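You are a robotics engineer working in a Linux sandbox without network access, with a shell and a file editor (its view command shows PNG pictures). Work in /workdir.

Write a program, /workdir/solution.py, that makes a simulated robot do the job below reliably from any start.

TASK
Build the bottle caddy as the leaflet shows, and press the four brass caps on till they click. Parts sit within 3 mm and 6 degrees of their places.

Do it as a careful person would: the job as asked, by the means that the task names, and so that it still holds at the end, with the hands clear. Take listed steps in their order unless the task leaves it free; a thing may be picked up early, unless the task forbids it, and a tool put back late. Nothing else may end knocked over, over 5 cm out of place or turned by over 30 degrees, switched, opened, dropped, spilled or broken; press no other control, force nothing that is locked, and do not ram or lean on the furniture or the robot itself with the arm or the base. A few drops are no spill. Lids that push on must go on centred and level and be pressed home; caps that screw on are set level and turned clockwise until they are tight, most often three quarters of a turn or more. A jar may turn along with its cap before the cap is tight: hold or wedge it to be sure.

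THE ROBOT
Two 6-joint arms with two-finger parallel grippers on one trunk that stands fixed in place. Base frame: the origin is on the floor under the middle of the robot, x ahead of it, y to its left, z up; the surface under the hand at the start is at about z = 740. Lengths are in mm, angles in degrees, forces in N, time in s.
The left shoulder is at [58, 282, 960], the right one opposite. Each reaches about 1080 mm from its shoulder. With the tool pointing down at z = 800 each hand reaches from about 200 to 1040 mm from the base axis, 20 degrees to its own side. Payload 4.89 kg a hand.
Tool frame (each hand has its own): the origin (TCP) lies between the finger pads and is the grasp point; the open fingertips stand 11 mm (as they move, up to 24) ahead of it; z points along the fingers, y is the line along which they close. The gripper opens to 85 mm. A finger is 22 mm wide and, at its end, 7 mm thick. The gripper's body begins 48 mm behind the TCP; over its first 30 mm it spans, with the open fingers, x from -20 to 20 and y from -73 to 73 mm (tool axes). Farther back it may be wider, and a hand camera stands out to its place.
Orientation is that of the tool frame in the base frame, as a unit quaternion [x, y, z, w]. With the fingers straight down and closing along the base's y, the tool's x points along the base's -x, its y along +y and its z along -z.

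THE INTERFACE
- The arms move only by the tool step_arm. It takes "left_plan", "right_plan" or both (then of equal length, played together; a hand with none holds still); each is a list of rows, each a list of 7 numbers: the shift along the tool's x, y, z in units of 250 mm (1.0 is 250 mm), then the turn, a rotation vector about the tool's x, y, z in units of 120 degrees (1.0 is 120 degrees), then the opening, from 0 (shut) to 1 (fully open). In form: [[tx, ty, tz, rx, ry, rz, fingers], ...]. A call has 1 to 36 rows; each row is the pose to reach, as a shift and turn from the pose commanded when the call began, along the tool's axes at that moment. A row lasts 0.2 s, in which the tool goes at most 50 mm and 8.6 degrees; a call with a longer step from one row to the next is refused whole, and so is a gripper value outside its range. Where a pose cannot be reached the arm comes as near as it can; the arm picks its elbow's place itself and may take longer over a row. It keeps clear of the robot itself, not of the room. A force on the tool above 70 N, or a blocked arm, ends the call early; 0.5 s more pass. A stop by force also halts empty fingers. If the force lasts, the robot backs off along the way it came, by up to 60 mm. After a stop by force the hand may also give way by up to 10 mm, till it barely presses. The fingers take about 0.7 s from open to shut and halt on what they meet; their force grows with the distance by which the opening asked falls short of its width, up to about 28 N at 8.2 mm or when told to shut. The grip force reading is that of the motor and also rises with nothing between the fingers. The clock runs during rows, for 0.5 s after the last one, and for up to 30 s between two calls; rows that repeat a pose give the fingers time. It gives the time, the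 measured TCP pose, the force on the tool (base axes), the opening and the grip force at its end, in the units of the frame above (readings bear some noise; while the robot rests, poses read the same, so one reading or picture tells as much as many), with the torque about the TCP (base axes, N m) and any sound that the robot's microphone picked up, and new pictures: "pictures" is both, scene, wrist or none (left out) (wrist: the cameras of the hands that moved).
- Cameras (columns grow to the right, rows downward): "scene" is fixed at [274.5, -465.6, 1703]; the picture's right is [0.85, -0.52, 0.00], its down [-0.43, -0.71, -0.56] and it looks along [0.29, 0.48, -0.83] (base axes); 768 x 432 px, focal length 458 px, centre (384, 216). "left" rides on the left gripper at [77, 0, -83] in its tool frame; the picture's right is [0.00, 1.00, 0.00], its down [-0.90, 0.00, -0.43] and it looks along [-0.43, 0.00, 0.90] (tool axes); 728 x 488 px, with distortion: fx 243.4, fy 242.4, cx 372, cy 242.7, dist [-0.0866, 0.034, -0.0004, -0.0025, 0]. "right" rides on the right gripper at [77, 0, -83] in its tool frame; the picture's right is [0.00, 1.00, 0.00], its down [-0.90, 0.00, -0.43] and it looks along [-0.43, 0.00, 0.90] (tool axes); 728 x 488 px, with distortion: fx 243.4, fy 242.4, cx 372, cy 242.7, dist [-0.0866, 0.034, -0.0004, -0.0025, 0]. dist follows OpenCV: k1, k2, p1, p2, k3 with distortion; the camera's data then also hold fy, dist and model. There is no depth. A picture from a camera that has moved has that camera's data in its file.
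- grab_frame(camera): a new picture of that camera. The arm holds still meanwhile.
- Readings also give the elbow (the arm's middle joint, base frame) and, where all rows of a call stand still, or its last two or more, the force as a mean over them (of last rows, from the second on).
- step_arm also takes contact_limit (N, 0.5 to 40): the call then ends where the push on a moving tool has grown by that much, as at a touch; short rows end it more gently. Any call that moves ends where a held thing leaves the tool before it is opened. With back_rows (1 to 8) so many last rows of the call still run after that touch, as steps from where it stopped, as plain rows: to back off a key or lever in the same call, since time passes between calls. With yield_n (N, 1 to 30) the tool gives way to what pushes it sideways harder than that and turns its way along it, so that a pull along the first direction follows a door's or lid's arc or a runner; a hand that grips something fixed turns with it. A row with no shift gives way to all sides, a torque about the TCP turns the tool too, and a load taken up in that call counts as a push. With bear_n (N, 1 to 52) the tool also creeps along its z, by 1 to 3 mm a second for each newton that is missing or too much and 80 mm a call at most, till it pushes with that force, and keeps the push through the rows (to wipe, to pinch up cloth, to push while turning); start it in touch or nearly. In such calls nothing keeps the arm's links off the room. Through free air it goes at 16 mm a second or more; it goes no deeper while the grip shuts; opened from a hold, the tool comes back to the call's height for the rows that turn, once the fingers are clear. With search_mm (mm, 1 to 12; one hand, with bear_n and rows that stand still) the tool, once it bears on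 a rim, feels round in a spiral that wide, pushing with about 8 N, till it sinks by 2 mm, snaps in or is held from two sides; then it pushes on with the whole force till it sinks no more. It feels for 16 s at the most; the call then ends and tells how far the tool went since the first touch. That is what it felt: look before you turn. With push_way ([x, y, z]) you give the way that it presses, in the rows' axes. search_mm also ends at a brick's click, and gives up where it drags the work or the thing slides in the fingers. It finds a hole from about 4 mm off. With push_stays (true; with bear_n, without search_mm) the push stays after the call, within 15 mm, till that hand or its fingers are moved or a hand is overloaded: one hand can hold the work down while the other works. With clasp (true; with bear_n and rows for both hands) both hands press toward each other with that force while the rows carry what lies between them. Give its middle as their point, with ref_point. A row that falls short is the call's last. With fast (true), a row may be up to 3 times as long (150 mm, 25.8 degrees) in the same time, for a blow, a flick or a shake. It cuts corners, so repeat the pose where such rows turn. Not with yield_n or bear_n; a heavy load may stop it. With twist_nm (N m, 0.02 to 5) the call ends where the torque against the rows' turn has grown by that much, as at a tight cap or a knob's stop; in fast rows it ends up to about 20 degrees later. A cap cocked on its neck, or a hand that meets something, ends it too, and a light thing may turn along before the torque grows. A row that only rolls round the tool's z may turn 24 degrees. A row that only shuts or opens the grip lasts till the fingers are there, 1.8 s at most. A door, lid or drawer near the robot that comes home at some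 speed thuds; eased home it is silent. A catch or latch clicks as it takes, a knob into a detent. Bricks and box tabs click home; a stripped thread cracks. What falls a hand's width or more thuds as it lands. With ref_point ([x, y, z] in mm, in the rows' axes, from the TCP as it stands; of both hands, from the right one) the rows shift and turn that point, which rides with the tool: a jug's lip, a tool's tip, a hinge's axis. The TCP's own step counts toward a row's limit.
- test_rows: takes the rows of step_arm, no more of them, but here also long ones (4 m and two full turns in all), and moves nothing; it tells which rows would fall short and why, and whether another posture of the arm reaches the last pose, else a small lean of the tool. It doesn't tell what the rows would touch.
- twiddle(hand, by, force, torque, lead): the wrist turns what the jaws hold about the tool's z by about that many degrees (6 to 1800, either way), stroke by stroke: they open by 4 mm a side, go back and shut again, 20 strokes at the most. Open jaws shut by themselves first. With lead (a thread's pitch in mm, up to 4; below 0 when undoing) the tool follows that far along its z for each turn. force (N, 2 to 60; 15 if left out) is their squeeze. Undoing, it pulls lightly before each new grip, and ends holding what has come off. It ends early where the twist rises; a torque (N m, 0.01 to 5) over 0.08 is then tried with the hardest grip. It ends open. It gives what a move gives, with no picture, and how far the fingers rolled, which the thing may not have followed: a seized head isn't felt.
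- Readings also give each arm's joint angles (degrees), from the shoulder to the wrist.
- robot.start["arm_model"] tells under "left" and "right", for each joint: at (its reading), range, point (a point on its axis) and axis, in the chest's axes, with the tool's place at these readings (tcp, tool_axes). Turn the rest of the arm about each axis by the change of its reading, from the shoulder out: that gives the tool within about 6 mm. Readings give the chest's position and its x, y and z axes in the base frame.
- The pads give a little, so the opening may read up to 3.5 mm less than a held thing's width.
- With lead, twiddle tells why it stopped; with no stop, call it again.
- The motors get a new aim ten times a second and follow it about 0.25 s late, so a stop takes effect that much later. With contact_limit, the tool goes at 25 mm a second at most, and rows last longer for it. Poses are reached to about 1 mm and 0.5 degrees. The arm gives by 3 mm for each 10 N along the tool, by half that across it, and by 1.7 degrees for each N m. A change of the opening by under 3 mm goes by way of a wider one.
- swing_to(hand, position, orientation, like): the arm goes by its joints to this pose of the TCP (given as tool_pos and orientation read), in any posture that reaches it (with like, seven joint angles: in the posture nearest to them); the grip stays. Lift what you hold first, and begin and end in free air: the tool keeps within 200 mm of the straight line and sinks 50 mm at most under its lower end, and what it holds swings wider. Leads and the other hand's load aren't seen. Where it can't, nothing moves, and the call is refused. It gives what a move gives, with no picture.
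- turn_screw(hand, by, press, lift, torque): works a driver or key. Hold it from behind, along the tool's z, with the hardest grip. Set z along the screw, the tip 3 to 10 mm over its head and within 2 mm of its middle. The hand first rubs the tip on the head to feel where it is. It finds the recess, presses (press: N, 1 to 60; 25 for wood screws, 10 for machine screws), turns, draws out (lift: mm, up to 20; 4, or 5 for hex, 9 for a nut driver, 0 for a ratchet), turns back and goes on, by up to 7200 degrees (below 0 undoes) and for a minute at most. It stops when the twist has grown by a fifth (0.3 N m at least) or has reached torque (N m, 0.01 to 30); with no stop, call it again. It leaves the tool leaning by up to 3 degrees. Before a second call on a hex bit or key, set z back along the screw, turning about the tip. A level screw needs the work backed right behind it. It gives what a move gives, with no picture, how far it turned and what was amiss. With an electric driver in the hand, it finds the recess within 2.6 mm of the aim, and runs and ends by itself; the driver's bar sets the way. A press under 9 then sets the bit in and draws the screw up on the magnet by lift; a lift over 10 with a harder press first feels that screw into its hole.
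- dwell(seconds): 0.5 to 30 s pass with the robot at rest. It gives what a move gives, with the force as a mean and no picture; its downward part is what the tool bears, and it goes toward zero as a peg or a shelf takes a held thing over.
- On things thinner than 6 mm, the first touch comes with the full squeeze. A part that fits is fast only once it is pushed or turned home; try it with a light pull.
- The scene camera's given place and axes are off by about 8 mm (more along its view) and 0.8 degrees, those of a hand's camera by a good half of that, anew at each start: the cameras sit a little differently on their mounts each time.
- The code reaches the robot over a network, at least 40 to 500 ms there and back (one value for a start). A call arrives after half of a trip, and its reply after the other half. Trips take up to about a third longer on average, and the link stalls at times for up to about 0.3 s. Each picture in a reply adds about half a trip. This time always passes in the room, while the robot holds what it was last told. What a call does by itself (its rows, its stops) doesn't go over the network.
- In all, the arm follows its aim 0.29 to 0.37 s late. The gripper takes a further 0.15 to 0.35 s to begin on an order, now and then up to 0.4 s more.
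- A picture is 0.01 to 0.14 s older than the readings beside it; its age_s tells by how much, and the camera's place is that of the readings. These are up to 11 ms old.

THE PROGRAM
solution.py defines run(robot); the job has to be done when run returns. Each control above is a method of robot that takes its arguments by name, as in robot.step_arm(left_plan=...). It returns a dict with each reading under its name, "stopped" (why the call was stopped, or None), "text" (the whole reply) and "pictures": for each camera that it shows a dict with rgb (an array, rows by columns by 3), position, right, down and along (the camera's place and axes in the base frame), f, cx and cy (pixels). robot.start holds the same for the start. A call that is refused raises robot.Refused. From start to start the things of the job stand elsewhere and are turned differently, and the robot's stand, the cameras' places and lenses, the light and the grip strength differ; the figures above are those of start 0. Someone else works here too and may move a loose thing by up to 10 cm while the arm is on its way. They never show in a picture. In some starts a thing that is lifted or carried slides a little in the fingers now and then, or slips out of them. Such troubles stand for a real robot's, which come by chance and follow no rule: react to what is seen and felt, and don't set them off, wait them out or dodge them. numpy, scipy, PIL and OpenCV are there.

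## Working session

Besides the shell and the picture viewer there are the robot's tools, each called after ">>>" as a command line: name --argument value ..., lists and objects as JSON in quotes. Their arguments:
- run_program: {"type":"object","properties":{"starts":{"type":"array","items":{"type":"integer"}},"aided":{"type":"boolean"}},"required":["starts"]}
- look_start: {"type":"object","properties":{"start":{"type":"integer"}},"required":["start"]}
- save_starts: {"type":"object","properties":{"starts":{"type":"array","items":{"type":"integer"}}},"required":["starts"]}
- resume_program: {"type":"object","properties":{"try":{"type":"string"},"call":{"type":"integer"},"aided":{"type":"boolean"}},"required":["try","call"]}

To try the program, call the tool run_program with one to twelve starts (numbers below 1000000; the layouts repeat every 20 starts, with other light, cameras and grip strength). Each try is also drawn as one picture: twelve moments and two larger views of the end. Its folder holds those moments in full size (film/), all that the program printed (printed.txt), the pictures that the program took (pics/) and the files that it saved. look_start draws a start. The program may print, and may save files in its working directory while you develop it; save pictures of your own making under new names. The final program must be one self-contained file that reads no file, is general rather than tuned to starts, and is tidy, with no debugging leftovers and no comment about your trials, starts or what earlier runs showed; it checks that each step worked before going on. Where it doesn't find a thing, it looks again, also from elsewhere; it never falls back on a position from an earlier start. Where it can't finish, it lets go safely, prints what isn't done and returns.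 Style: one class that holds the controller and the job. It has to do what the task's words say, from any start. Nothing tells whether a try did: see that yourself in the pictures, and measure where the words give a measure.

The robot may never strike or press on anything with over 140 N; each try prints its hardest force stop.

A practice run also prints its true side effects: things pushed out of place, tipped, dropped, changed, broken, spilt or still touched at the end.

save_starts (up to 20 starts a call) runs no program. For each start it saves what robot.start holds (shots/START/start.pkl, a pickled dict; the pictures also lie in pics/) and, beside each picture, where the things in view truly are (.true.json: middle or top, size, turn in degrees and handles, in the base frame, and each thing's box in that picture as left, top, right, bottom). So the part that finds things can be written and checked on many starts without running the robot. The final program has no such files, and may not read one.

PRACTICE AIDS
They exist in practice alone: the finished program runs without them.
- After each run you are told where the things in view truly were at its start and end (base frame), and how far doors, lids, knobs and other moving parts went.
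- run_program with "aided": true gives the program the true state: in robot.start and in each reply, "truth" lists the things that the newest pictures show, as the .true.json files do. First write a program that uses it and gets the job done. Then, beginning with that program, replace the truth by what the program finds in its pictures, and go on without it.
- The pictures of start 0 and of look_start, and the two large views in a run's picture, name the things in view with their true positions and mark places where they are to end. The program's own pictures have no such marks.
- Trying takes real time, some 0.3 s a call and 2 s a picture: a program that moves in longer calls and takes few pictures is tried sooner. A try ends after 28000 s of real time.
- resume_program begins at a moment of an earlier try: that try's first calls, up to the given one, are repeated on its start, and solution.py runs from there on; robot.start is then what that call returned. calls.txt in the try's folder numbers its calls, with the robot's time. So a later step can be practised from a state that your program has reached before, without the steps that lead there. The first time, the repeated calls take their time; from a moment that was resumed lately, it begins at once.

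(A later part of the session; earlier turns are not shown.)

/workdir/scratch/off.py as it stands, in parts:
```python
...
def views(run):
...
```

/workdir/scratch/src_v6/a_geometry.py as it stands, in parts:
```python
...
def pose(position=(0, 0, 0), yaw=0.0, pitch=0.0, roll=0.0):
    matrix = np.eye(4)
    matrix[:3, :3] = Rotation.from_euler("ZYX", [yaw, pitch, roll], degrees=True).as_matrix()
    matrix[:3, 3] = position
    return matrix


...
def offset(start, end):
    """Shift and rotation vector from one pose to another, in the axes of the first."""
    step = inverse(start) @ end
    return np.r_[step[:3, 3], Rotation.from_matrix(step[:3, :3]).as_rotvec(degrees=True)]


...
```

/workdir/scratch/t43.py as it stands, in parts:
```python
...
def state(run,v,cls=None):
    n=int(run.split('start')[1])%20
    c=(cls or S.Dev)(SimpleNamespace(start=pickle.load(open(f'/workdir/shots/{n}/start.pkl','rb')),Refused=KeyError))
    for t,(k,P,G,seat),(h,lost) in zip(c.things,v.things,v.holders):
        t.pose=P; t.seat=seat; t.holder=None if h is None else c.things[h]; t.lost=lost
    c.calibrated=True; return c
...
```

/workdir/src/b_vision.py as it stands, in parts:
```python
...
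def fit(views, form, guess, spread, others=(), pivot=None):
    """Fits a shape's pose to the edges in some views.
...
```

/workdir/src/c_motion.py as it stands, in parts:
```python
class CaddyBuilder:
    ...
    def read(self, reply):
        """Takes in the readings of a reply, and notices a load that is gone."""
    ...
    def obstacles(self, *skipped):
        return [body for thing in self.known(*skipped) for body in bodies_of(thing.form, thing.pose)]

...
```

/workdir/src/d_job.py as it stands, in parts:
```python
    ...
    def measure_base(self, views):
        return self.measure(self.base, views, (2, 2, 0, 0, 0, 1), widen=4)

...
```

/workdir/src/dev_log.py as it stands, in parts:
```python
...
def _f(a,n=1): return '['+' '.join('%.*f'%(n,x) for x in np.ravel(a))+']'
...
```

View /workdir/scratch/a.png

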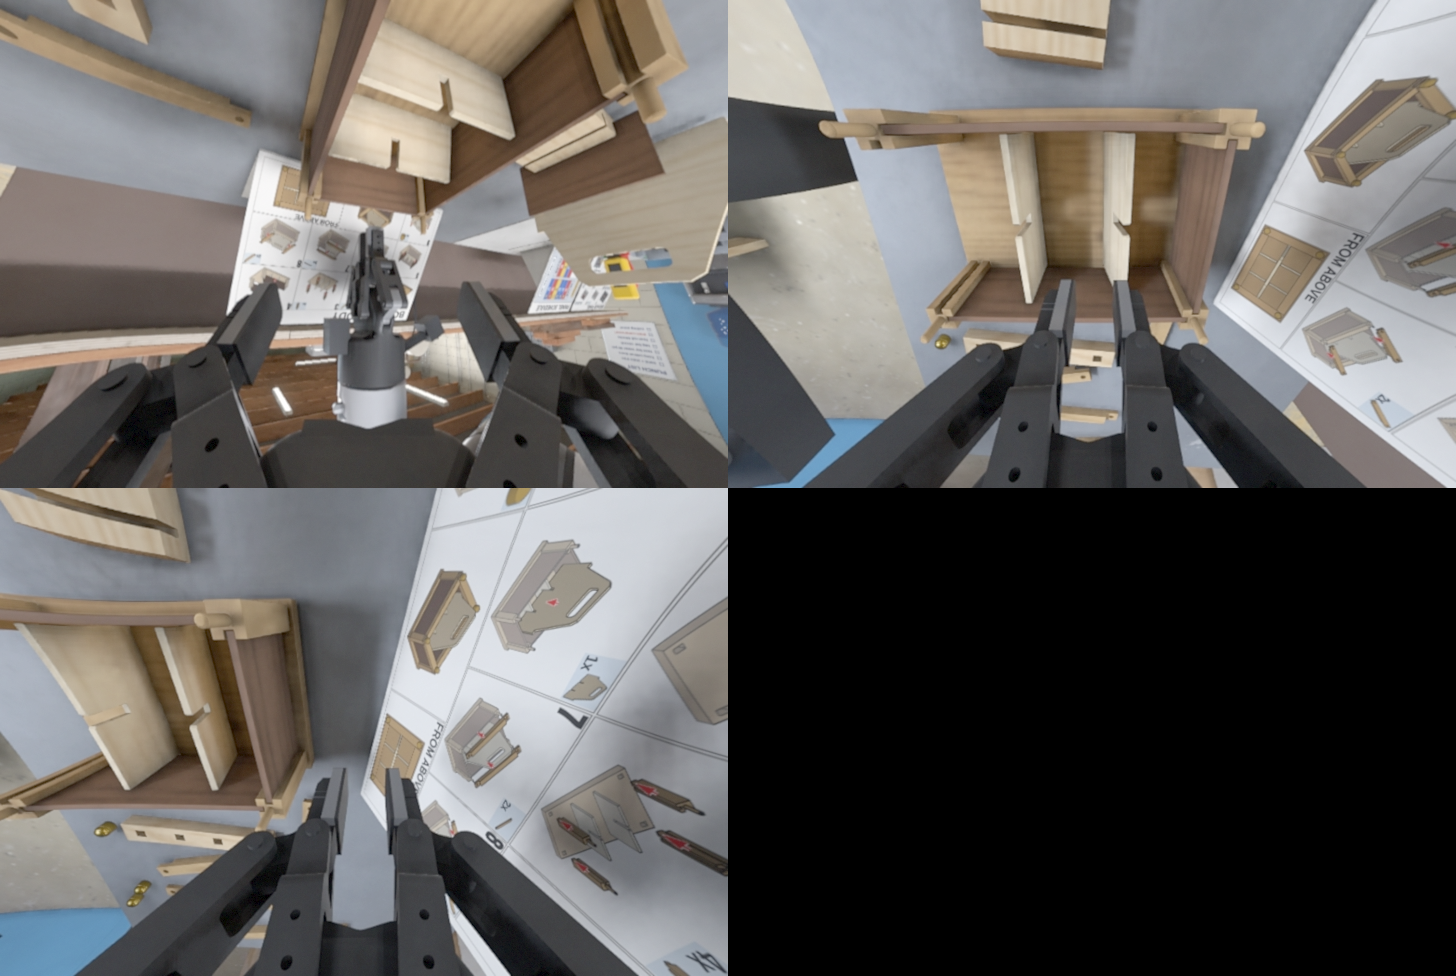

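```bash
cd /workdir; cat src/b2_design.py; cat src/b3_stray.py
```

```text
# ---------------------------------------------------------------- the leaflet's design

CORNERS = [(i * POST_X, j * POST_Y) for i, j in SQUARE]

# How the kit is packed.
BOARDS = ("divider", "divider", "short side", "short side", "long side", "long side", "handle")
STOCK = {"rack": [(kind, pose((37 * (k - 3), 0, 10), 90)) for k, kind in enumerate(BOARDS)],
         "stand": [("post", pose((60 * k - 90, 0, 20))) for k in range(4)]}

# The steps in their order, and where on the base the parts of each go.
SEATS = {
    "divider": [pose((side * DIVIDER_X, 0, -GROOVE_DEPTH), 90) for side in (-1, 1)],
    "post": [pose((x, y, 0), 90 * k) for k, (x, y) in enumerate(CORNERS)],
    "long side": [pose((0, side * POST_Y, 0)) for side in (-1, 1)],
    "short side": [pose((side * POST_X, 0, 0), 90) for side in (-1, 1)],
    "handle": [pose()],
    "long rail": [pose((0, side * POST_Y, POST_HEIGHT)) for side in (-1, 1)],
    "short rail": [pose((side * POST_X, 0, POST_HEIGHT), 90) for side in (-1, 1)],
    "cap": [pose((x, y, POST_HEIGHT + RAIL_HEIGHT)) for x, y in CORNERS],
}


def grasp_of(matrix, thickness, cost):
    """The hand's pose in a part's frame, what lies between the pads there, and how poor a hold that is."""
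    return SimpleNamespace(pose=matrix, thickness=thickness, cost=cost)


def handling(thickness, place, heights, entry, zones, store=None, turns=(0, 180), symmetry=(0, 180)):
    """How a kind of part is held and fitted.

    It is taken to its seat by the usual grasps: from above, at some heights and at a place along it, from
    its middle toward the camera. entry is the height over the seat at which it meets its hole, groove or
    pin. It can be gripped and stored in each of the turns, and fits its seat in each turn of its symmetry.
    zones are the blocks of it, as a pose and a size, that can be pinched along their y in other ways.
    """
    grasps = [grasp_of(pose(yaw=turn) @ hand_pose((-place, 0, height)), thickness, 0.3 * (height - min(heights)))
              for turn in turns for height in heights]
    return SimpleNamespace(thickness=thickness, grasps=grasps, entry=entry, zones=zones, store=store,
                           turns=[pose(yaw=turn) for turn in turns], symmetry=[pose(yaw=turn) for turn in symmetry])


def zone(height, long, thick, high):
    """A block with its middle at a height, for pinches across its thickness and, if the jaws span it, its height."""
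    return [(pose((0, 0, height), roll=roll), size) for roll, size in ((0, (long, thick, high)), (90, (long, high, thick)))
            if size[1] < 80]


AROUND = range(0, 360, 30)
HANDLING = {
    "divider": handling(6, 0, (63, 73), GROOVE_DEPTH, zone(38.5, 152, 6, 77), "rack"),
    "post": handling(24, 0, [76], TENON, [(pose((0, 0, 45), yaw), (24, 24, 90)) for yaw in (0, 90)], "stand",
                     turns=(0, 90, 180, 270), symmetry=[0]),
    "long side": handling(6, 10, [75], POST_HEIGHT, zone(44.5, 220, 6, 89), "rack"),
    "short side": handling(6, 0, [75], POST_HEIGHT, zone(44.5, 146, 6, 89), "rack"),
    "handle": handling(9, 0, [166], 89, zone(44.5, 226, 9, 89) + zone(120, 150, 9, 60)[:1] + zone(188.5, 100, 9, 23), "rack"),
    "long rail": handling(24, 15, [25.5], DOWEL_TOP - POST_HEIGHT, zone(8, 209, 24, 16)),
    "short rail": handling(24, 32, [25.5], DOWEL_TOP - POST_HEIGHT - 8, zone(8, 135, 24, 16)),
    "cap": handling(20, 0, [26], DOWEL_TOP - POST_HEIGHT - RAIL_HEIGHT,
                    [(pose((0, 0, 4), yaw), (10, 20, 13)) for yaw in range(0, 180, 15)]
                    + [(pose((0, 0, CAP_HEIGHT / 2), roll=90), (10, CAP_HEIGHT, 10))], turns=AROUND, symmetry=AROUND),
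}
STORE_DEPTH = {"rack": 21.0, "stand": TENON, None: 0.0}

# How a part may be put down, the best first. A side is the same upside down. A cap that is gripped aslant
# is let go just above the table; one that cannot be righted at once is first moved or laid on its side.
UPSIDE_DOWN = pose((0, 0, 89), pitch=180)
STANCES = {"long side": [pose(), UPSIDE_DOWN], "short side": [pose(), UPSIDE_DOWN],
           "cap": [pose(), pose((0, 0, 7)), *(pose((0, 0, CAP_RADIUS + 2), pitch=90) @ pose(yaw=yaw) for yaw in AROUND),
                   pose((0, 0, CAP_HEIGHT), pitch=180)]}
MOST_TILT = 62.0
PAD = np.array(list(product(np.arange(-10, 11, 2), [0], np.arange(-35, 0, 2))), float)


def pinches(kind, *stances):
    """The grasps of a kind of part that suit some stances, each its pose and the level it rests on; the best first."""
    form, found = SHAPES[kind], {}
    weight = 6e-6 * ConvexHull(form.corners).volume
    for frame, (long, thickness, high) in HANDLING[kind].zones:
        spots = [np.linspace(12 - size / 2, size / 2 - 12, int(size / 22)) if size > 48 else [0] if size > 12 else [-6, 0, 6]
                 for size in (long, high)]
        fingertips = box(11, thickness / 2 + 14, (0, 0))
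        for pitch in range(0, 360, 15):
            tilts = np.array([tilt_of(matrix @ frame @ pose(pitch=pitch) @ DOWN) for matrix, _ in stances])
            for x, z, depth in product(*spots, (18, 4)) if tilts.max() < MOST_TILT else ():
                tip = frame @ backed(pose((x, 0, z), pitch=pitch), -depth)
                sunk = [floor + 1.5 - placed(matrix @ tip, fingertips)[:, 2].min() for matrix, floor in stances]
                tip = backed(tip, max(0, *(sunk / np.cos(np.radians(tilts)))))
                pad = placed(inverse(frame) @ tip, PAD)
                pad = placed(frame, pad[(np.abs(pad[:, 0]) < long / 2) & (np.abs(pad[:, 2]) < high / 2)])
                tool = backed(tip, finger_tip(thickness))
                if len(pad) > 8 and gap(placed(inverse(tool), form.skin), gripper_shape(opening_for(thickness)).solids) > 2:
                    cost = ((50 + 0.6 * weight * length(pad.mean(0) - form.middle)) / np.sqrt(len(pad))
                            + 180 / max(8, depth_of(form, tool)) + (tilts ** 2).sum() / 900)
                    found[tuple((tool * (10, 10, 10, 1)).round().flat)] = [grasp_of(tool @ pose(yaw=yaw), thickness, cost) for yaw in (0, 180)]
    return sorted(sum(found.values(), []), key=lambda each: each.cost)


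def opening_for(thickness, slack=14):
    return min(85, round(thickness + slack))


def can_meet(first, second):
    """Whether two hands can hold a part by two grasps, about at right angles, each while the other comes or goes."""
    if not -0.45 < first.pose[:3, 2] @ second.pose[:3, 2] < 0.54:
        return False
    return all(gap(placed(inverse(still.pose) @ backed(moving.pose, distance), gripper_shape(opening_for(moving.thickness)).skin),
                   gripper_shape(round(still.thickness)).solids, 6) >= 6
               for distance, (still, moving) in product((0, 25, 50), ((first, second), (second, first))))


def meeting_frame(left, right):
    """The frame midway between two hands in which both point down alike, each from its own side."""
    matrix = pose((left[:3, 3] + right[:3, 3]) / 2)
    y, z = unit(right[:3, 2] - left[:3, 2]), unit(-right[:3, 2] - left[:3, 2])
    matrix[:3, :3] = np.c_[np.cross(y, z), y, z]
    return matrix


def cheapest(choices):
    return min((choice for choice in choices if choice.cost < np.inf), key=lambda choice: choice.cost, default=None)


AWKWARD = 12.0
ARM_RADIUS = 72.0
PARKED = {"left": hand_pose((420, 520, 1050)), "right": hand_pose((420, -520, 1050))}
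SURVEY = {"left": [(520, 130), (720, 340), (560, 640), (450, 400)],
          "right": [(720, -380), (720, -90), (440, -90), (440, -380)]}
MEETINGS = [pose((480, y, z), yaw) for z in (1020, 1080, 1140) for y in (0, -150, 150) for yaw in (0, -30, 30)]
WORK_AREA = ((250, 1050), (-620, 660))
SEARCH = [np.array(spot) for spot in product((430, 700), (-380, -130, 120, 370))]

# A thing is gone, seen, or surely found where so much of its edges shows.
GONE, SEEN, SURE = 0.3, 0.45, 0.6


# ---------------------------------------------------------------- parts that lie anyhow

def rays(view, pixels):
    """Unit vectors from a camera through pixels."""
    lens = np.array([[view.focal[0], 0, view.centre[0]], [0, view.focal[1], view.centre[1]], [0, 0, 1]])
    flat = cv2.undistortPoints(pixels.reshape(-1, 1, 2).astype(float), lens, np.asarray(view.dist, float))[:, 0]
    return unit(np.c_[flat, np.ones(len(flat))] @ view.camera[:3, :3].T).reshape(*pixels.shape[:-1], 3)


def strange_lines(view, known):
    """The straight outlines of wood in a picture that are not edges of the known things."""
    rgb = view.rgb.astype(np.float32)
    tint = cv2.GaussianBlur((rgb[..., 0] - rgb[..., 2]) / (rgb.sum(2) + 30), (0, 0), 0.7)
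    wooden = cv2.dilate((tint > np.percentile(tint, 25) + 0.07).astype(np.float32), np.ones((5, 5)))
    detector = cv2.createLineSegmentDetector(cv2.LSD_REFINE_STD, 0.8, 0.6, 1.5)
    layers = (16 * np.sqrt(rgb.mean(2)), 100 + 400 * tint)
    ends = np.concatenate([detector.detect(np.clip(layer, 0, 255).astype(np.uint8))[0] for layer in layers]).reshape(-1, 2, 2)
    ends = ends[np.linalg.norm(ends[:, 1] - ends[:, 0], axis=1) > 9]
    pixels, shown = project(view, known.points)
    shown[shown] = ~hidden(view.camera[:3, 3], known.points[shown], known.solids, -0.25)
    along = ends[:, :1] + np.linspace(0.05, 0.95, 10)[:, None] * (ends[:, 1:] - ends[:, :1])
    explained = cKDTree(pixels[shown]).query(along)[0] < 3
    ends = ends[(explained.mean(1) < 0.75) & (sample(wooden, along).mean(1) > 0.7)]
    slopes = np.zeros((*tint.shape, 2), np.float32)
    for a, b in sorted(ends, key=lambda pair: length(pair[1] - pair[0])):
        cv2.line(slopes, *(tuple(np.rint(16 * end).astype(int).tolist()) for end in (a, b)), unit(b - a).tolist(), 2, shift=4)
    sights = rays(view, ends)
    return SimpleNamespace(view=view, eye=view.camera[:3, 3], sights=sights, slopes=slopes,
                           normals=unit(np.cross(sights[:, 0], sights[:, 1])))


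def crossings(first, second):
    """The stretches in the room that a line of one picture and a line of another may both show."""
    def cast(a, b):
        reach = (b.normals @ (b.eye - a.eye)) / (a.sights @ b.normals.T + 1e-12)
        return (a.eye + np.where(reach > 0, reach, np.nan)[..., None] * a.sights[:, :, None]).transpose(0, 2, 1, 3)

    ends = np.concatenate([cast(first, second), cast(second, first).transpose(1, 0, 2, 3)], 2)
    directions = np.cross(first.normals[:, None], second.normals)
    keep = (np.linalg.norm(directions, axis=2) > 0.25) & np.isfinite(ends).all((2, 3))
    ends, directions = ends[keep], unit(directions[keep])
    places = np.einsum("nkj,nj->nk", ends - ends[:, :1], directions)
    low, high = (np.sort(places.reshape(-1, 2, 2), 2)[..., k] for k in (0, 1))
    shared = np.c_[low.max(1), high.min(1)]
    keep = np.diff(shared)[:, 0] > np.maximum(10, 0.4 * (high - low).max(1))
    return (ends[:, :1] + shared[..., None] * directions[:, None])[keep]


def strange_edges(views, known):
    """Edges in the room that several views agree on and that lie off the known things; the surest first."""
    lines = [strange_lines(view, known) for view in views]
    edges = np.concatenate([crossings(*pair) for pair in combinations(lines, 2)])
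    edges = edges[(edges[..., 2].max(1) > TABLE + 3) & (edges[..., 2].min(1) > TABLE - 50) & (edges[..., 2].max(1) < TABLE + 330)]
    points = edges[:, :1] + np.linspace(0.1, 0.9, 5)[:, None] * (edges[:, 1:] - edges[:, :1])
    votes = np.zeros(len(edges))
    for each in lines:
        pixels, shown = project(each.view, points)
        columns, rows = np.rint(pixels * shown[..., None]).astype(int).transpose(2, 0, 1)
        agreed = np.abs((each.slopes[rows, columns] * unit(pixels[:, -1:] - pixels[:, :1])).sum(2)) > 0.996
        votes += (agreed & shown).mean(1)
    keep = votes > 2.5
    keep[keep] = [gap(along[2:3], known.solids) > 1 for along in points[keep]]
    edges, votes = edges[keep], votes[keep]
    order = np.argsort(-(votes - 2) * np.linalg.norm(edges[:, 1] - edges[:, 0], axis=1))
    return edges[order], votes[order]


def frame_on(start, end):
    """A pose at one point, with its x toward another."""
    x, y, z = end - start
    return pose(start, np.degrees(np.arctan2(y, x)), -np.degrees(np.arctan2(z, np.hypot(x, y))))


def matches(form, edges, votes, known, count):
    """Poses of a shape that account for much of some edges in the room, the best first."""
    cloud, weights, leading = np.zeros((0, 3)), [], []
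    for edge, vote in zip(edges[:600], votes):
        points = along_edges([edge], 5.0)[0]
        fresh = cKDTree(cloud).query(points)[0] > 3
        cloud, weights = np.r_[cloud, points[fresh]], weights + [min(vote - 2, 2)] * fresh.sum()
        if fresh.mean() > 0.4:
            leading.append(edge)
    low = form.points.min(0) - 16
    blank = np.ones(np.ceil((form.points.max(0) + 16 - low) / 1.5).astype(int), bool)
    blank[tuple(np.rint((form.points - low) / 1.5).astype(int).T)] = False
    distance = 1.5 * distance_transform_edt(blank)

    def merits(backs, blur):
        near = np.linalg.norm(cloud - inverse(backs[0])[:3, 3], axis=1) < 2 * length(blank.shape) * 1.5
        cells = np.rint((cloud[near] @ backs[:, :3, :3].transpose(0, 2, 1) + backs[:, None, :3, 3] - low) / 1.5).astype(int)
        apart = distance[tuple(np.clip(cells, 0, np.subtract(blank.shape, 1)).transpose(2, 0, 1))]
        return np.exp(-0.5 * (apart / blur) ** 2) @ np.array(weights)[near]

    rolls, random = np.array([pose(roll=angle) for angle in range(0, 360, 5)]), np.random.default_rng(0)
    own = [edge[::way] for edge in form.edges for way in (1, -1) if length(edge[1] - edge[0]) > 20 and (edge[0] + edge[1])[0] > -1]
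    middle = pose(form.middle)
    shakes = middle @ np.array([nudge(delta) for delta in random.normal(0, 1.2, (150, 6)) * (np.arange(150) > 0)[:, None]]) @ inverse(middle)
    results = []
    for edge, way in product(leading[:20], (1, -1)):
        fitting = np.array([frame_on(*each) for each in own if length(each[1] - each[0]) > length(edge[1] - edge[0]) - 8])
        if len(fitting):
            backs = (fitting[:, None] @ rolls).reshape(-1, 4, 4) @ inverse(frame_on(*edge[::way]))
            for back in backs[np.argsort(-merits(backs, 4))[:40]]:
                points = placed(inverse(back), form.skin[::5])
                if points[:, 2].min() > TABLE - 50 and gap(points, known.solids) > -8:
                    for blur in (4, 3, 2, 2):
                        scores = merits(shakes @ back, blur)
                        back = shakes[scores.argmax()] @ back
                    results.append((scores.max(), inverse(back)))
                    break
    poses = []
    for _, matrix in sorted(results, key=lambda result: -result[0]):
        points = placed(matrix, form.solids[0].corners)
        if all(cKDTree(placed(other, form.solids[0].corners)).query(points)[0].mean() > 7 for other in poses):
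            poses.append(matrix)
    return poses[:count]


def look_alikes(form):
    """The turns that lay the main body of a shape onto itself, or nearly so."""
    corners, middle = form.solids[0].corners, pose(form.middle)
    turns = [middle @ nudge(np.r_[0, 0, 0, turn]) @ inverse(middle) for turn in Rotation.create_group("O").as_rotvec(degrees=True)]
    return [turn for turn in turns if cKDTree(corners).query(placed(turn, corners))[0].max() < 6]


def laid_flat(form, matrix):
    """A pose, turned about the middle of the shape until the axis nearest to the vertical is upright."""
    axis = matrix[:3, np.abs(matrix[2, :3]).argmax()]
    turn = Rotation.align_vectors([0, 0, np.sign(axis[2])], axis)[0].as_rotvec(degrees=True)
    middle = pose(placed(matrix, form.middle))
    return middle @ nudge(np.r_[0, 0, 0, turn]) @ inverse(middle) @ matrix


def set_down(form, matrix, within):
    """A pose, set on the table if it nearly is."""
    height = placed(matrix, form.corners)[:, 2].min() - TABLE
    return raised(matrix, -height) if abs(height) < within else matrix


def rested(kind, matrix):
    """A fitted pose, made level and set on the table where it nearly is so, and the right way up if that is all the same."""
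    form = SHAPES[kind]
    flat = laid_flat(form, matrix)
    if np.abs(placed(flat, form.corners) - placed(matrix, form.corners)).max() < (4 if kind == "cap" else 1.5):
        matrix = flat
    if "side" in kind and tilt_of(matrix) > 90:
        matrix = matrix @ UPSIDE_DOWN
    return set_down(form, matrix, 3)


def close_fit(views, form, guess, spread, others):
    """A fit to the clearest views that loses support if they show little of the shape."""
    found = fit(clearest(views, placed(guess, form.skin), others, 5), form, guess, spread, others, guess @ pose(form.middle))
    found.support *= min(1, found.count / len(form.points))
    return found


def best_fit(views, form, guesses, others):
    """The best of the fits from some guesses, with all freedom to turn. One that hovers or sinks into things loses support."""
    radii = np.array([np.linalg.norm(np.cross(form.corners - form.middle, axis), axis=1).max() for axis in np.eye(3)])
    fits = [close_fit(views, form, guess, np.r_[2, 2, 2, 150 / radii], others) for guess in guesses]
    for found in fits:
        found.support *= np.clip(1.03 - 0.012 * abs(clearance(placed(found.pose, form.skin), others)), 0.75, 1)
    return surest(fits)


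def stray_wood(views, form, known):
    """Fits of a wooden part that may lie anyhow."""
    guesses = matches(form, *strange_edges(views, known), known, 10)
    fits = [best_fit(views, form, [guess, laid_flat(form, guess)], known.solids) for guess in guesses]
    fits = sorted(fits, key=lambda found: -found.support)[:2]
    starts = [found.pose for found in fits] + [laid_flat(form, found.pose) for found in fits[:1]]
    return [best_fit(views, form, [set_down(form, start @ turn, 8) for turn in look_alikes(form)], known.solids) for start in starts]


def brass_spots(view):
    """Rays to the small brassy patches of a picture, and how much each stands out."""
    rgb = view.rgb.astype(np.float32)
    tint = (rgb[..., 1] - rgb[..., 2]) / (rgb.sum(2) + 30)
    spots = cv2.GaussianBlur(tint, (0, 0), 4) - cv2.GaussianBlur(tint, (0, 0), 11)
    rows, columns = np.nonzero(spots == cv2.dilate(spots, np.ones((15, 15))))
    best = np.argsort(-spots[rows, columns])[:25]
    return SimpleNamespace(eye=view.camera[:3, 3], sights=rays(view, np.c_[columns, rows][best]), strengths=spots[rows, columns][best])


def brass_places(views, known):
    """Points at which several views show something small and brassy, off the known things; the surest first."""
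    spots, points, places = [brass_spots(view) for view in views], [], []
    for a, b in combinations(spots, 2):
        across = np.cross(np.cross(a.sights[:, None], b.sights), b.sights)
        reach = (across @ (b.eye - a.eye)) / ((across * a.sights[:, None]).sum(2) + 1e-9)
        points.append((a.eye + reach[..., None] * a.sights[:, None])[reach > 50])
    points = np.concatenate(points)
    points = points[(points[:, 2] > TABLE + 2) & (points[:, 2] < TABLE + 160)]
    misses = [np.linalg.norm(np.cross((points - each.eye)[:, None], each.sights), axis=2) for each in spots]
    votes = sum((np.exp(-0.5 * (miss / 3.5) ** 2) * each.strengths).max(1) for miss, each in zip(misses, spots))
    for point in points[np.argsort(-votes)[:300]]:
        if all(length(point - other) > 15 for other in places) and 3 < clearance(point[None], known.solids) < 22:
            places.append(point)
    return places


def stray_caps(views, form, known):
    """Fits of a cap that may stand upright or upside down, or lie on its side."""
    fits = []
    for place in brass_places(views, known)[:3]:
        turns = [pose(), pose(pitch=180)] + [pose(yaw=yaw, pitch=90) for yaw in range(0, 360, 45)]
        guesses = [min((raised(pose(place) @ turn @ pose((0, 0, -9)), height) for height in range(-12, 6)),
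                       key=lambda guess: abs(clearance(placed(guess, form.corners), known.solids))) for turn in turns]
        fits.append(best_fit(views, form, guesses, known.solids))
    return fits
```

```bash
cd /workdir; cat src/c_motion.py; cat scratch/t43.py
```

```text
class CaddyBuilder:
    """Holds the controller of both arms and the job."""

    def __init__(self, robot):
        self.robot = robot
        self.reply = robot.start
        self.tool, self.width, self.force, self.aim, self.opening = {}, {}, {}, {}, {}
        self.mount = {hand: MOUNT for hand in HANDS}
        self.shoulder = {hand: np.add(robot.start["arm_model"][hand]["point"][0], robot.start["chest position"])
                         for hand in HANDS}
        self.first_joints = {hand: list(map(float, robot.start[f"{hand}_joint angles"])) for hand in HANDS}
        self.twists = {hand: [] for hand in HANDS}
        self.load = {hand: None for hand in HANDS}
        self.calibrated = self.clicked = False
        self.read(robot.start)
        for hand in HANDS:
            self.aim[hand], self.opening[hand] = self.tool[hand], min(85.0, self.width[hand])
        self.things, self.tried, self.table = [], [], None
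        self.furniture = {kind: self.add(kind) for kind in ("leaflet", "base", "rack", "stand")}
        self.base = self.furniture["base"]
        self.parts = [self.add(kind, place, self.furniture[store]) for store in STOCK for kind, place in STOCK[store]]
        self.parts += [self.add(kind) for kind in SEATS if not HANDLING[kind].store for _ in SEATS[kind]]

    # ------------------------------------------------------------ controller

    def read(self, reply):
        """Takes in the readings of a reply, and notices a load that is gone."""
        self.reply = reply
        for hand in HANDS:
            self.tool[hand] = pose(reply[f"{hand}_tool_pos"])
            self.tool[hand][:3, :3] = Rotation.from_quat(reply[f"{hand}_orientation"]).as_matrix()
            self.width[hand] = reply[f"{hand}_gripper_width"]
            self.force[hand] = np.array(reply.get(f"{hand}_mean force", reply[f"{hand}_force"]))
        heard = reply.get("heard") or ""
        if "snap" in heard or "pop" in heard:
            self.clicked = heard.rfind("snap") > heard.rfind("pop")
        for hand, part in self.load.items():
            if part:
                before, part.pose = part.pose, self.tool[hand] @ part.grip
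                if self.width[hand] < part.span / 2 or f"({hand} hand): the held thing left" in (reply["stopped"] or ""):
                    part.pose[:3, 3] = (before[:3, 3] + part.pose[:3, 3]) / 2
                    self.lose(part)
                    self.aim.update(self.tool)
                    raise RuntimeError(f"the {part.kind} slipped out of the fingers")

    def view_of(self, hand, picture):
        """A picture with its camera's pose. The tool's reading gives the place; the camera's
        own data give the axes more finely, once their slight steady error is taken out."""
        axes = Rotation.from_matrix(np.c_[picture["right"], picture["down"], picture["along"]] @ MOUNT[:3, :3].T)
        self.twists[hand].append((Rotation.from_matrix(self.tool[hand][:3, :3]) * axes.inv()).as_rotvec())
        tool = self.tool[hand].copy()
        tool[:3, :3] = (Rotation.from_rotvec(np.mean(self.twists[hand][-12:], 0)) * axes).as_matrix()
        self.tool[hand] = tool
        fingers = self.hand_bodies(hand)[:-1] + self.hand_bodies(OTHER[hand])
        loads = [body for part in self.load.values() if part for body in bodies_of(part.form, part.pose)]
        return SimpleNamespace(hand=hand, rgb=picture["rgb"], tool=tool, camera=tool @ self.mount[hand], weight=1.0,
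                               fingers=fingers, hands=fingers + loads,
                               focal=(picture["f"], picture.get("fy", picture["f"])),
                               centre=(picture["cx"] - 0.5, picture["cy"] - 0.5), dist=picture.get("dist", np.zeros(5)))

    def look(self, hand):
        return self.view_of(hand, self.robot.grab_frame(camera=hand)["pictures"][hand])

    def posture(self, hand, tool):
        """How the arm stands with the tool at a pose: the heading of its plane, the turn of its last
        joint, how far its two long links stretch, and points along the middle of its wrist and forearm."""
        wrist = placed(tool, (0, 0, -242))
        x, y, _ = wrist - self.shoulder[hand]
        heading = np.arctan2(y, x) + SIDE[hand] * np.arcsin(min(1, 134 / np.hypot(x, y)))
        across = np.array([-np.sin(heading), np.cos(heading), 0])
        link = unit(np.cross(tool[:3, 2], across))
        knuckle = wrist - 100 * link
        up = np.cross(knuckle - self.shoulder[hand], across)
        bend = np.arccos(np.clip((up @ up + 392 ** 2 - 426 ** 2) / (2 * 392 * length(up)), -1, 1))
        forearm = unit(np.sin(bend) * up + np.cos(bend) * np.cross(up, across))
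        corner = knuckle + SIDE[hand] * 127 * across
        return SimpleNamespace(heading=np.degrees(heading), turn=np.degrees(np.arctan2(-link @ tool[:3, 1], -link @ tool[:3, 0])),
                               stretch=length(up), axis=np.r_[np.linspace(wrist, knuckle, 3), np.linspace(knuckle, corner, 4),
                                                              np.linspace(corner, corner + 392 * forearm, 10)])

    def spare_reach(self, hand, tool):
        """How far a pose is from the limits of the arm: of its reach, of its joints,
        and of its nearness to itself and the trunk. Negative where it cannot get there."""
        arm = self.posture(hand, tool)
        x, y, _ = arm.axis[0] - self.shoulder[hand]
        return min(808 - arm.stretch, 10 * (168 - abs(arm.turn)), 10 * (58 + SIDE[hand] * arm.heading),
                   arm.stretch - 152 - 4 * tilt_of(tool @ DOWN), x - 110, np.hypot(x, y) - 200)

    def arm_room(self, hand, tool, bodies):
        """The gap between some bodies or the table, and the arm behind the hand."""
        return clearance(self.posture(hand, tool).axis, bodies, ARM_RADIUS + 40) - ARM_RADIUS

    def line(self, hand, start, end, step=45.0, turn=8.0):
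        """Poses along a straight line; the wrist turns the way that its range allows."""
        first, last = (self.posture(hand, tool) for tool in (start, end))
        yaws = [yaw_of(tool @ DOWN) for tool in (start, end)]
        leans = [pose(yaw=-yaw) @ tool for yaw, tool in zip(yaws, (start, end))]
        swing = last.turn - first.turn + wrapped(last.heading - first.heading)
        swing += wrapped(yaws[1] - yaws[0] - swing)
        lean, shift = offset(*leans) * (0, 0, 0, 1, 1, 1), end[:3, 3] - start[:3, 3]
        count = int(max(length(shift) / step, (abs(swing) + length(lean)) / turn)) + 1
        poses = []
        for share in np.arange(1, count + 1) / count:
            poses.append(pose(yaw=yaws[0] + share * swing) @ leans[0] @ nudge(share * lean))
            poses[-1][:3, 3] = start[:3, 3] + share * shift
        return poses

    def arrived(self, hand):
        miss = offset(self.aim[hand], self.tool[hand])
        return max(length(miss[:3]), length(miss[3:])) < 10 + 0.4 * length(self.force[hand])

    def play(self, hand, poses, opening=None, **options):
        """Sends poses as rows. Returns why the arm was stopped, or None."""
        if opening is not None:
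            self.opening[hand] = min(85, opening)
        while poses:
            steps = [offset(self.aim[hand], target) for target in poses[:36]]
            count = next((i for i, step in enumerate(steps) if length(step[3:]) > 170), len(steps))
            rows = [[*map(float, step[:3] / 250), *map(float, step[3:] / 120), float(self.opening[hand] / 85)]
                    for step in steps[:count]]
            self.read(self.robot.step_arm(**{f"{hand}_plan": rows}, pictures="none", **options))
            self.aim[hand], poses = poses[count - 1], poses[count:]
            if not (self.reply["stopped"] or poses or self.arrived(hand)):
                self.read(self.robot.dwell(seconds=0.7))
            if self.reply["stopped"] or not (poses or self.arrived(hand)):
                self.aim[hand] = self.tool[hand]
                if "blocked" in (self.reply["stopped"] or ""):
                    raise RuntimeError(f"the {hand} arm was blocked")
                return self.reply["stopped"] or "the pose was not reached"
        return None

    def move(self, hand, *targets, step=45.0, turn=8.0, **options):
        poses = []
        for target in targets:
            poses += self.line(hand, poses[-1] if poses else self.aim[hand], target, step, turn)
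        return self.play(hand, poses + poses[-1:], **options)

    def grip(self, hand, opening):
        return self.play(hand, [self.aim[hand]] * 2, opening)

    def settle(self, hand, target):
        """Moves to a pose. The arm's error changes a little from spot to spot, so not all of it is taken out."""
        self.move(hand, target)
        error = self.tool[hand][:3, 3] - target[:3, 3]
        if length(np.cross(error, target[:3, 2])) > 0.8:
            self.move(hand, shifted(self.aim[hand], -max(0.5, 1 - 0.75 / length(error)) * error))

    # ------------------------------------------------------------ the things on the table

    def add(self, kind, matrix=np.eye(4), holder=None):
        """A thing's holder is what it stands in. In a hand, its grip is its pose there and its span what lies
        between the pads. Its seat is its place on the base once it is built in. It is lost until it is found."""
        self.things.append(SimpleNamespace(kind=kind, form=SHAPES[kind], pose=matrix, holder=holder,
                                           grip=None, span=0, seat=None, lost=holder is None))
        return self.things[-1]

    def of_kind(self, kind):
        return [thing for thing in self.things if thing.kind == kind]

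    def group(self, thing):
        """A thing with all that stands in it."""
        return [thing] + [other for other in self.things if other.holder is thing]

    def whole(self, thing):
        return compound([(each.form, inverse(thing.pose) @ each.pose) for each in self.group(thing)])

    def put(self, thing, matrix):
        change = matrix @ inverse(thing.pose)
        for each in self.group(thing):
            each.pose = change @ each.pose
        thing.lost = False

    def unload(self, part):
        part.grip = None
        self.load = {hand: None if load is part else load for hand, load in self.load.items()}

    def lose(self, thing):
        self.unload(thing)
        thing.lost, thing.holder, thing.seat = True, None, None

    def astray(self, part):
        """Whether a part lies otherwise than the kit came."""
        return part.holder is None and (HANDLING[part.kind].store is not None or tilt_of(part.pose) > 4)

    def known(self, *skipped):
        return [thing for thing in self.things
                if thing.grip is None and not (thing.holder or thing).lost and all(thing is not s for s in skipped)]

    def obstacles(self, *skipped):
        return [body for thing in self.known(*skipped) for body in bodies_of(thing.form, thing.pose)]

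    # ------------------------------------------------------------ getting about

    def hand_bodies(self, hand):
        return bodies_of(gripper_shape(round(self.width[hand])), self.tool[hand])

    def surroundings(self, hand):
        """All that a hand has to keep clear of; a lost thing may still be where it was."""
        things = [thing for thing in self.things if thing is not self.load[hand] and not (thing.lost and thing.kind in SEATS)]
        return [body for thing in things for body in bodies_of(thing.form, thing.pose)] + self.hand_bodies(OTHER[hand])

    def room(self, hand, tool, bodies):
        """The gap between some bodies or the table, and the arm, the hand and its load at a pose."""
        part = self.load[hand]
        points = gripper_shape(round(max(self.opening[hand], self.width[hand]))).skin
        points = np.r_[points, placed(part.grip, part.form.skin)] if part else points
        return min(clearance(placed(tool, points), bodies), self.arm_room(hand, tool, bodies))

    def within_reach(self, hand, tool, spare=3.0):
        """The pose, drawn toward the shoulder as far as it takes for the arm to get there."""
        inward = unit((self.shoulder[hand] - tool[:3, 3]) * (1, 1, 0))
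        nearer = (shifted(tool, inward * distance) for distance in range(0, 200, 5))
        return next((each for each in nearer if self.spare_reach(hand, each) >= spare), tool)

    def route(self, hand, target):
        """Stops on a free way to a pose: straight there, or up, across and down. None if there is none."""
        start, bodies = self.aim[hand], self.surroundings(hand)

        def free(a, b, margin):
            poses = self.line(hand, a, b, 18, 8)
            return (all(self.spare_reach(hand, tool) > -4 for tool in poses)
                    and all(self.room(hand, tool, bodies) >= margin for tool in poses))

        ends = [min(4, self.room(hand, tool, bodies)) - 2 for tool in (start, target)]
        if ends[1] < -2 or self.spare_reach(hand, target) <= -4:
            return None
        for margin in (30, 18) if self.load[hand] else (18,):
            if free(start, target, margin):
                return [target]
            for upright, height in product((False, True), np.arange(max(start[2, 3], target[2, 3]), 1200, 20)):
                up, over = (raised(levelled(tool @ DOWN) @ DOWN if upright else tool, height - tool[2, 3])
                            for tool in (start, target))
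                up, over = self.within_reach(hand, up, 0), self.within_reach(hand, over, 0)
                if free(up, over, margin) and free(start, up, ends[0]) and free(over, target, ends[1]):
                    return [up, over, target]
        return None

    def travel(self, hand, target, opening=None):
        """Goes to a pose by a free way. Tells whether the hand got there."""
        stops = self.route(hand, target)
        if stops is None:
            return False
        poses = []
        for stop in stops:
            here = poses[-1] if poses else self.aim[hand]
            if length(offset(here, stop)) > 0.5 or stop is target:
                poses += self.line(hand, here, stop, 40) + [stop]
        stopped = self.play(hand, poses)
        if not stopped and opening is not None and abs(opening - self.opening[hand]) >= 1:
            stopped = self.grip(hand, opening)
        if length(self.force[hand]) > 12 or "limit" in (stopped or ""):
            self.back_off(hand)
        return not stopped

    def back_off(self, hand):
        """After a bump, gives way and rises; the nearest thing is not where it was thought to be."""
        points = placed(self.tool[hand], gripper_shape(round(self.width[hand])).skin)
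        nearest = min(self.known(), key=lambda thing: gap(points, bodies_of(thing.form, thing.pose), 300), default=self.base)
        away = shifted(self.tool[hand], 8 * unit(self.force[hand]))
        self.move(hand, away, self.within_reach(hand, raised(away, 120)), contact_limit=10)
        self.lose(nearest.holder or nearest)
        raise RuntimeError(f"the {hand} hand bumped into something")

    def park(self, hand):
        """Takes a hand to its resting place; if no straight way leads there, it is raised and swings there by its joints."""
        if length(offset(self.aim[hand], PARKED[hand])) < 10 or self.travel(hand, PARKED[hand]):
            return
        above_all = [solid(box(2000, 2000, (0, 1030)))]
        rise = max(0, 40 - self.room(hand, self.tool[hand], above_all))
        self.move(hand, self.within_reach(hand, raised(self.tool[hand], rise)), contact_limit=10)
        if self.room(hand, self.tool[hand], above_all) < 0:
            raise RuntimeError(f"the {hand} hand cannot get clear")
        target = raised(PARKED[hand], max(0, self.tool[hand][2, 3] - PARKED[hand][2, 3]))
        self.read(self.robot.swing_to(hand=hand, position=target[:3, 3].tolist(), like=self.first_joints[hand],
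                                      orientation=Rotation.from_matrix(target[:3, :3]).as_quat().tolist()))
        self.aim[hand] = self.tool[hand]

    def go(self, hand, *choices, opening=None):
        """Goes to the first of some poses that it can get to, if need be by way of its resting place."""
        if not any(self.travel(hand, target, opening) for target in choices):
            self.park(hand)
            if not any(self.travel(hand, target, opening) for target in choices):
                raise RuntimeError(f"the {hand} hand found no free way")

    def take_turn(self, hand):
        """Gets the other hand out of the way."""
        self.park(OTHER[hand])
# replay of traces in real runs: t43.py RUN [kind]
from off import *
import solution as S,time
def state(run,v,cls=None):
    n=int(run.split('start')[1])%20
    c=(cls or S.Dev)(SimpleNamespace(start=pickle.load(open(f'/workdir/shots/{n}/start.pkl','rb')),Refused=KeyError))
    for t,(k,P,G,seat),(h,lost) in zip(c.things,v.things,v.holders):
        t.pose=P; t.seat=seat; t.holder=None if h is None else c.things[h]; t.lost=lost
    c.calibrated=True; return c
def traces(run):
    V=views(run)
    for l in open(f'/workdir/runs/{run}/printed.txt'):
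        m=re.match(r'!! \S+ .*? trace (.*?) (\d+) views (\d+)\+(\d+) (.*)',l)
        if m: yield m[1],int(m[2]),V[int(m[3]):int(m[3])+int(m[4])],m[5]
if __name__=='__main__':
  for run in sys.argv[2:]:
    for kind,num,vs,old in traces(run):
        if sys.argv[1] not in kind and sys.argv[1]!='all': continue
        c=state(run,vs[-1]); part=c.things[num]; c.lose(part); c.metas=[vars(v) for v in vs]
        print(run,'OLD',old); f=c.trace(part,vs); c.put(part,f.pose)
        if f.support>0.6:
          for other in c.known(part,*c.furniture.values()):
            points, others = S.placed(other.pose, other.form.skin), c.obstacles(other)
            if S.gap(points, S.bodies_of(part.form, part.pose), 100) < 100:
                g=S.fit(S.clearest(vs, points, others, 3), other.form, other.pose, (2, 2, 1, 1, 1, 1), others)
                if g.support<0.6: print('     neighbour',other.kind,other.number,other.holder and other.holder.kind,'n%d s%.2f'%(g.count,g.support))
```

```bash
cd /workdir/scratch; cat > u2.py <<'E'
import glob,re,collections,numpy as np
np.set_printoptions(precision=1,suppress=True,linewidth=200)
R=collections.defaultdict(list)
for f in sorted(glob.glob('/workdir/runs/01[2-4]_*/printed.txt')):
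    L=open(f).read().split('\n'); kind=None; cur=None
    for l in L:
        m=re.match(r'== INSTALL (.*) \[',l)
        if m: kind=m[1]; cur=None
        if l.startswith('  INSERTED'): cur=[]; R[kind].append((f.split('/')[-2],cur))
        if l.startswith('!!') and 'heard' not in l: cur=None
        m=re.match(r'  measure (.*) \d+ d \[(.*?)\] n (\d+) sup (\S+) (UNSEEN)? ?vs seat \[(.*)\]',l)
        if m and cur is not None and m[1]==kind: cur.append((int(m[3]),float(m[4]),np.array(m[6].split(),float)))
for k,v in R.items():
    v=[(r,c) for r,c in v if c]
    if not v: continue
    print(k,len(v),'views',collections.Counter(len(c) for _,c in v),'last sup pct',np.percentile([c[-1][1] for _,c in v],[0,10,50])*100,'n',np.percentile([c[-1][0] for _,c in v],[0,10,50]),'maxabs',np.abs([c[-1][2] for _,c in v]).max(0))
    for r,c in v:
        if any(n>0 for n,_,_ in c[:-1]) or np.abs(c[-1][2][3])>3 and k!='divider': print('    ',r,*[(n,s,str(d)) for n,s,d in c if n])
E
python3 u2.py | cut -c1-230
```

```text
divider 55 views Counter({1: 55}) last sup pct [56. 72. 88.] n [43.  45.4 75. ] maxabs [1.  0.7 1.  0.4 0.9 0.6]
post 112 views Counter({1: 112}) last sup pct [69. 84. 92.] n [ 76.  129.  189.5] maxabs [0.7 0.5 1.1 0.6 0.5 0.3]
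long side 56 views Counter({2: 56}) last sup pct [84.  94.  97.5] n [111.  112.5 118.5] maxabs [1.  1.1 1.7 1.7 0.5 0.4]
short side 55 views Counter({2: 49, 1: 3, 3: 3}) last sup pct [ 0.  65.2 89. ] n [ 0. 88. 88.] maxabs [1.8 1.3 2.2 5.8 0.5 0.5]
     013_start99 (88, 0.8, '[-0.3 -1.5 -2.4  3.9  0.3 -0. ]') (176, 0.84, '[-0.3 -0.4 -0.2  0.4 -0.   0.1]')
     014_start108 (88, 0.84, '[-0.3 -1.6 -2.4  4.6  0.3  0.2]') (176, 0.64, '[-0.2 -0.6 -0.5  4.6  0.1  0.2]')
     014_start111 (88, 0.91, '[-0.9 -2.5 -3.5  5.7  0.2 -0.1]') (176, 0.67, '[-0.9 -1.  -0.4  5.8  0.2 -0.1]')
handle 27 views Counter({1: 24, 2: 3}) last sup pct [58.  66.2 77. ] n [177.  190.4 227. ] maxabs [1.2 1.9 1.6 0.7 0.5 1.7]
     013_start93 (143, 0.58, '[ 1.1  0.4  3.1 -0.9 -0.1 -1. ]') (456, 0.65, '[ 0.7  0.6 -0.4 -0.2  0.  -0.6]')
     014_start110 (199, 0.69, '[ 1.9 -1.3  2.4 -0.8 -0.5 -0.4]') (499, 0.62, '[ 0.4  0.5 -0.7 -0.   0.1 -0.1]')
     014_start112 (220, 0.82, '[ 1.4 -4.3  1.5  0.4 -0.2 -2.1]') (485, 0.77, '[ 0.6 -0.4 -0.5 -0.2 -0.1  0.5]')
long rail 53 views Counter({1: 53}) last sup pct [76.  84.2 92. ] n [101. 136. 209.] maxabs [2.  1.4 1.2 0.6 0.3 0.7]
short rail 52 views Counter({1: 52}) last sup pct [81. 89. 94.] n [ 73.   87.3 133. ] maxabs [1.9 1.7 1.1 0.7 0.4 0.7]
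```

```bash
cd /workdir/scratch; export OMP_NUM_THREADS=1; cat > u3.py <<'E'
from t43 import *
def checks(run):
    V=views(run); L=open(f'/workdir/runs/{run}/printed.txt').read().split('\n'); kind=None; cur=None; out=[]
    for l in L:
        m=re.match(r'== INSTALL (.*) \[',l)
        if m: kind=m[1]; cur=None
        if l.startswith('  INSERTED'): cur=[]
        if l.startswith('!!') and 'heard' not in l: cur=None
        m=re.match(r'  view (\d+)',l)
        if m and cur is not None: cur.append(V[int(m[1])])
        m=re.match(r'  measure (.*) (\d+) d .*vs seat',l)
        if m and cur is not None and m[1]==kind and not any(c is cur for _,_,c in out): out.append((kind,int(m[2]),cur))
    return out
if __name__=='__main__':
  import io,contextlib
  for f in sorted(glob.glob('/workdir/runs/01[34]_*/metas.pkl')):
    run=f.split('/')[-2]
    for kind,num,vs in checks(run):
        if kind!='short side': continue
        c=state(run,vs[0]); part=c.things[num]
        if part.seat is None: continue
        res=[]
        for k in range(2,len(vs)+1):
            with contextlib.redirect_stdout(io.StringIO()): c.measure_base(vs[:k])
            goal=c.base.pose@part.seat; piv=goal@S.pose((0,0,89)); oth=c.obstacles(part)
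            for sp in ((1.5,1,2,1.2,1.2,.7),(1.5,1,1,.3,1.2,.7),(6,4,8,.3,4.8,2.8)):
                g=S.fit(vs[:k],part.form,goal,sp,oth,piv)
                res.append('%d:%.2f%s'%(k,g.support,S._f(S.offset(piv,g.pose@S.pose((0,0,89)))[1:4])))
        print(run[4:],*res)
E
python3 u3.py
```

```text
start80 2:0.68[-0.5 0.4 0.4] 2:0.66[-0.6 0.1 0.0] 2:0.86[-3.2 -4.8 0.0]
start80 2:0.89[-0.1 -0.5 0.4] 2:0.89[0.0 -0.2 0.0] 2:0.98[-3.1 -6.4 0.0]
start82 2:0.90[-0.2 0.0 0.3] 2:0.89[-0.3 0.0 0.0] 2:0.91[-2.2 -3.4 0.0]
start82 2:0.97[-0.1 -0.4 0.5] 2:0.97[-0.0 -0.2 0.0] 2:0.98[-2.7 -5.0 0.0]
start83 2:0.97[-0.5 0.2 0.5] 2:0.96[-0.5 0.1 0.0] 2:0.98[-3.2 -5.1 0.0]
start83 2:0.94[0.0 -0.8 0.4] 2:0.94[0.3 -0.3 0.0] 2:0.98[-2.5 -6.0 0.0]
start84 2:0.96[-0.9 0.9 -0.1] 2:0.95[-1.0 0.3 0.0] 2:0.98[-3.5 -4.2 0.0]
start84 2:0.99[-0.1 -0.6 0.5] 2:0.99[0.1 -0.2 0.0] 2:0.99[-2.9 -6.0 0.0]
start85 2:1.00[-0.4 0.1 0.4] 2:1.00[-0.5 0.0 0.0] 2:1.00[-2.9 -4.9 0.0]
start85 2:0.96[-0.2 -0.3 0.4] 2:0.96[-0.1 -0.1 0.0] 2:0.96[-2.7 -5.5 0.0]
start89 2:0.89[-0.6 0.5 0.5] 2:0.90[-0.7 0.2 0.0] 2:0.95[-3.3 -4.5 0.0]
start89 2:0.88[-0.0 -0.6 0.4] 2:0.84[0.2 -0.2 0.0] 2:0.94[-2.5 -5.4 0.0]
start93 2:0.71[-0.7 0.8 0.0] 2:0.83[-0.9 0.4 0.0] 2:0.64[-0.6 1.0 0.0]
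start93 2:0.78[-0.1 -0.3 0.3] 2:0.76[-0.0 -0.1 0.0] 2:0.82[-1.9 -3.7 0.0]
start94 2:0.59[-0.2 0.2 0.2] 2:0.57[-0.3 0.1 0.0] 2:0.62[-1.6 -2.1 0.0]
start94 2:0.90[-0.2 -0.5 0.5] 2:0.88[-0.0 -0.2 0.0] 2:0.99[-3.4 -6.1 0.0]
start95 2:0.75[-0.5 0.3 0.4] 2:0.76[-0.6 0.1 0.0] 2:0.97[-2.8 -4.2 0.0]
start95 2:0.81[-0.2 -0.1 0.3] 2:0.80[-0.2 -0.0 0.0] 2:0.85[0.3 1.1 -0.0]
start96 2:0.86[-0.6 0.6 0.4] 2:0.86[-0.8 0.2 0.0] 2:0.91[-2.7 -3.5 0.0]
start96 2:0.88[-0.4 0.1 0.4] 2:0.89[-0.4 0.1 0.0] 2:0.91[-2.6 -4.0 0.0]
start98 2:0.82[-0.7 0.6 0.0] 2:0.87[-0.8 0.3 0.0] 2:0.91[-3.1 -3.7 0.0]
start98 2:0.99[-0.2 -0.4 0.5] 2:0.99[-0.1 -0.1 0.0] 2:0.99[-3.4 -6.3 0.0]
start99 2:0.70[-0.2 -0.0 0.2] 2:0.69[-0.2 -0.0 0.0] 2:0.71[-1.8 -3.1 0.0] 3:0.84[-0.3 -0.2 -0.2] 3:0.84[-0.3 -0.1 -0.0] 3:0.84[-0.3 -0.2 -0.0]
start99 2:0.83[0.3 -1.2 0.3] 2:0.84[0.6 -0.5 0.0] 2:0.87[-1.7 -5.3 0.0]
start101 2:0.56[0.1 -0.3 0.1] 2:0.55[0.1 -0.1 0.0] 2:0.56[-0.7 -1.8 0.0]
start101 2:0.84[0.2 -1.2 0.5] 2:0.83[0.6 -0.5 0.0] 2:0.92[-2.4 -5.7 0.0]
start103 2:0.61[-0.1 1.9 -0.1] 2:0.79[-0.8 0.4 -0.0] 2:0.96[-3.5 -4.8 0.0]
start103 2:0.84[-0.6 0.5 0.4] 2:0.83[-0.8 0.2 0.0] 2:0.91[-3.3 -4.6 0.0]
start105 2:0.98[-0.3 -0.0 0.5] 2:0.96[-0.3 -0.0 0.0] 2:0.99[-3.1 -5.0 0.0]
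start105 2:0.98[-0.5 0.2 0.5] 2:0.98[-0.5 0.1 0.0] 2:0.76[-0.5 0.6 -0.0]
start106 2:0.98[0.1 -1.0 0.5] 2:0.98[0.3 -0.4 0.0] 2:1.00[-2.7 -6.1 0.0]
start106 2:0.93[0.4 -1.7 0.4] 2:0.86[0.9 -0.7 0.0] 2:0.98[-2.1 -6.6 0.0]
start107 2:0.91[-0.2 -0.3 0.4] 2:0.90[-0.1 -0.1 0.0] 2:0.92[-2.4 -4.5 0.0]
start107 2:0.91[0.0 -0.7 0.4] 2:0.88[0.2 -0.3 0.0] 2:0.92[0.3 -0.3 0.1]
start108 2:0.66[-0.1 -0.2 0.3] 2:0.64[-0.1 -0.1 0.0] 2:0.71[-1.8 -3.1 0.0] 3:0.80[-0.2 -0.1 -0.3] 3:0.77[-0.3 -0.3 -0.0] 3:0.82[-0.3 -0.3 -0.0]
start108 2:0.77[0.3 -1.3 0.4] 2:0.77[0.7 -0.5 0.0] 2:0.85[-1.8 -5.0 0.0]
start109 2:0.95[-0.4 -0.0 0.5] 2:0.95[-0.4 -0.0 0.0] 2:0.99[-3.2 -5.1 0.0]
start109 2:0.78[-0.3 -0.0 0.4] 2:0.74[-0.3 -0.0 0.0] 2:0.87[-2.7 -4.7 0.0]
start110 2:0.99[-0.4 0.1 0.5] 2:0.99[-0.5 0.0 0.0] 2:0.99[-3.1 -5.1 0.0]
start110 2:0.86[-0.3 0.1 0.3] 2:0.83[-0.3 0.0 0.0] 2:0.92[-2.4 -4.0 0.0]
start111 2:0.65[-0.3 0.2 0.3] 2:0.64[-0.4 0.1 0.0] 2:0.74[-2.5 -3.9 0.0] 3:0.76[-0.6 -0.1 -0.3] 3:0.77[-0.6 -0.1 -0.0] 3:0.78[-0.7 -0.1 -0.0]
start112
start112 2:0.78[-0.6 0.6 0.3] 2:0.76[-0.7 0.2 0.0] 2:0.87[-3.1 -4.3 0.0]
start114 2:0.65[-0.2 0.3 0.0] 2:0.65[-0.3 0.1 0.0] 2:0.79[0.4 2.0 -0.3]
start114 2:0.98[0.2 -1.1 0.5] 2:0.98[0.5 -0.5 0.0] 2:0.99[-2.4 -5.8 0.0]
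start117 2:0.87[-1.0 1.2 0.1] 2:0.90[-1.1 0.4 0.0] 2:0.93[-1.9 -0.9 0.1]
start117 2:0.99[-0.0 -0.8 0.5] 2:0.98[0.2 -0.3 0.0] 2:0.98[-2.8 -6.3 0.0]
```

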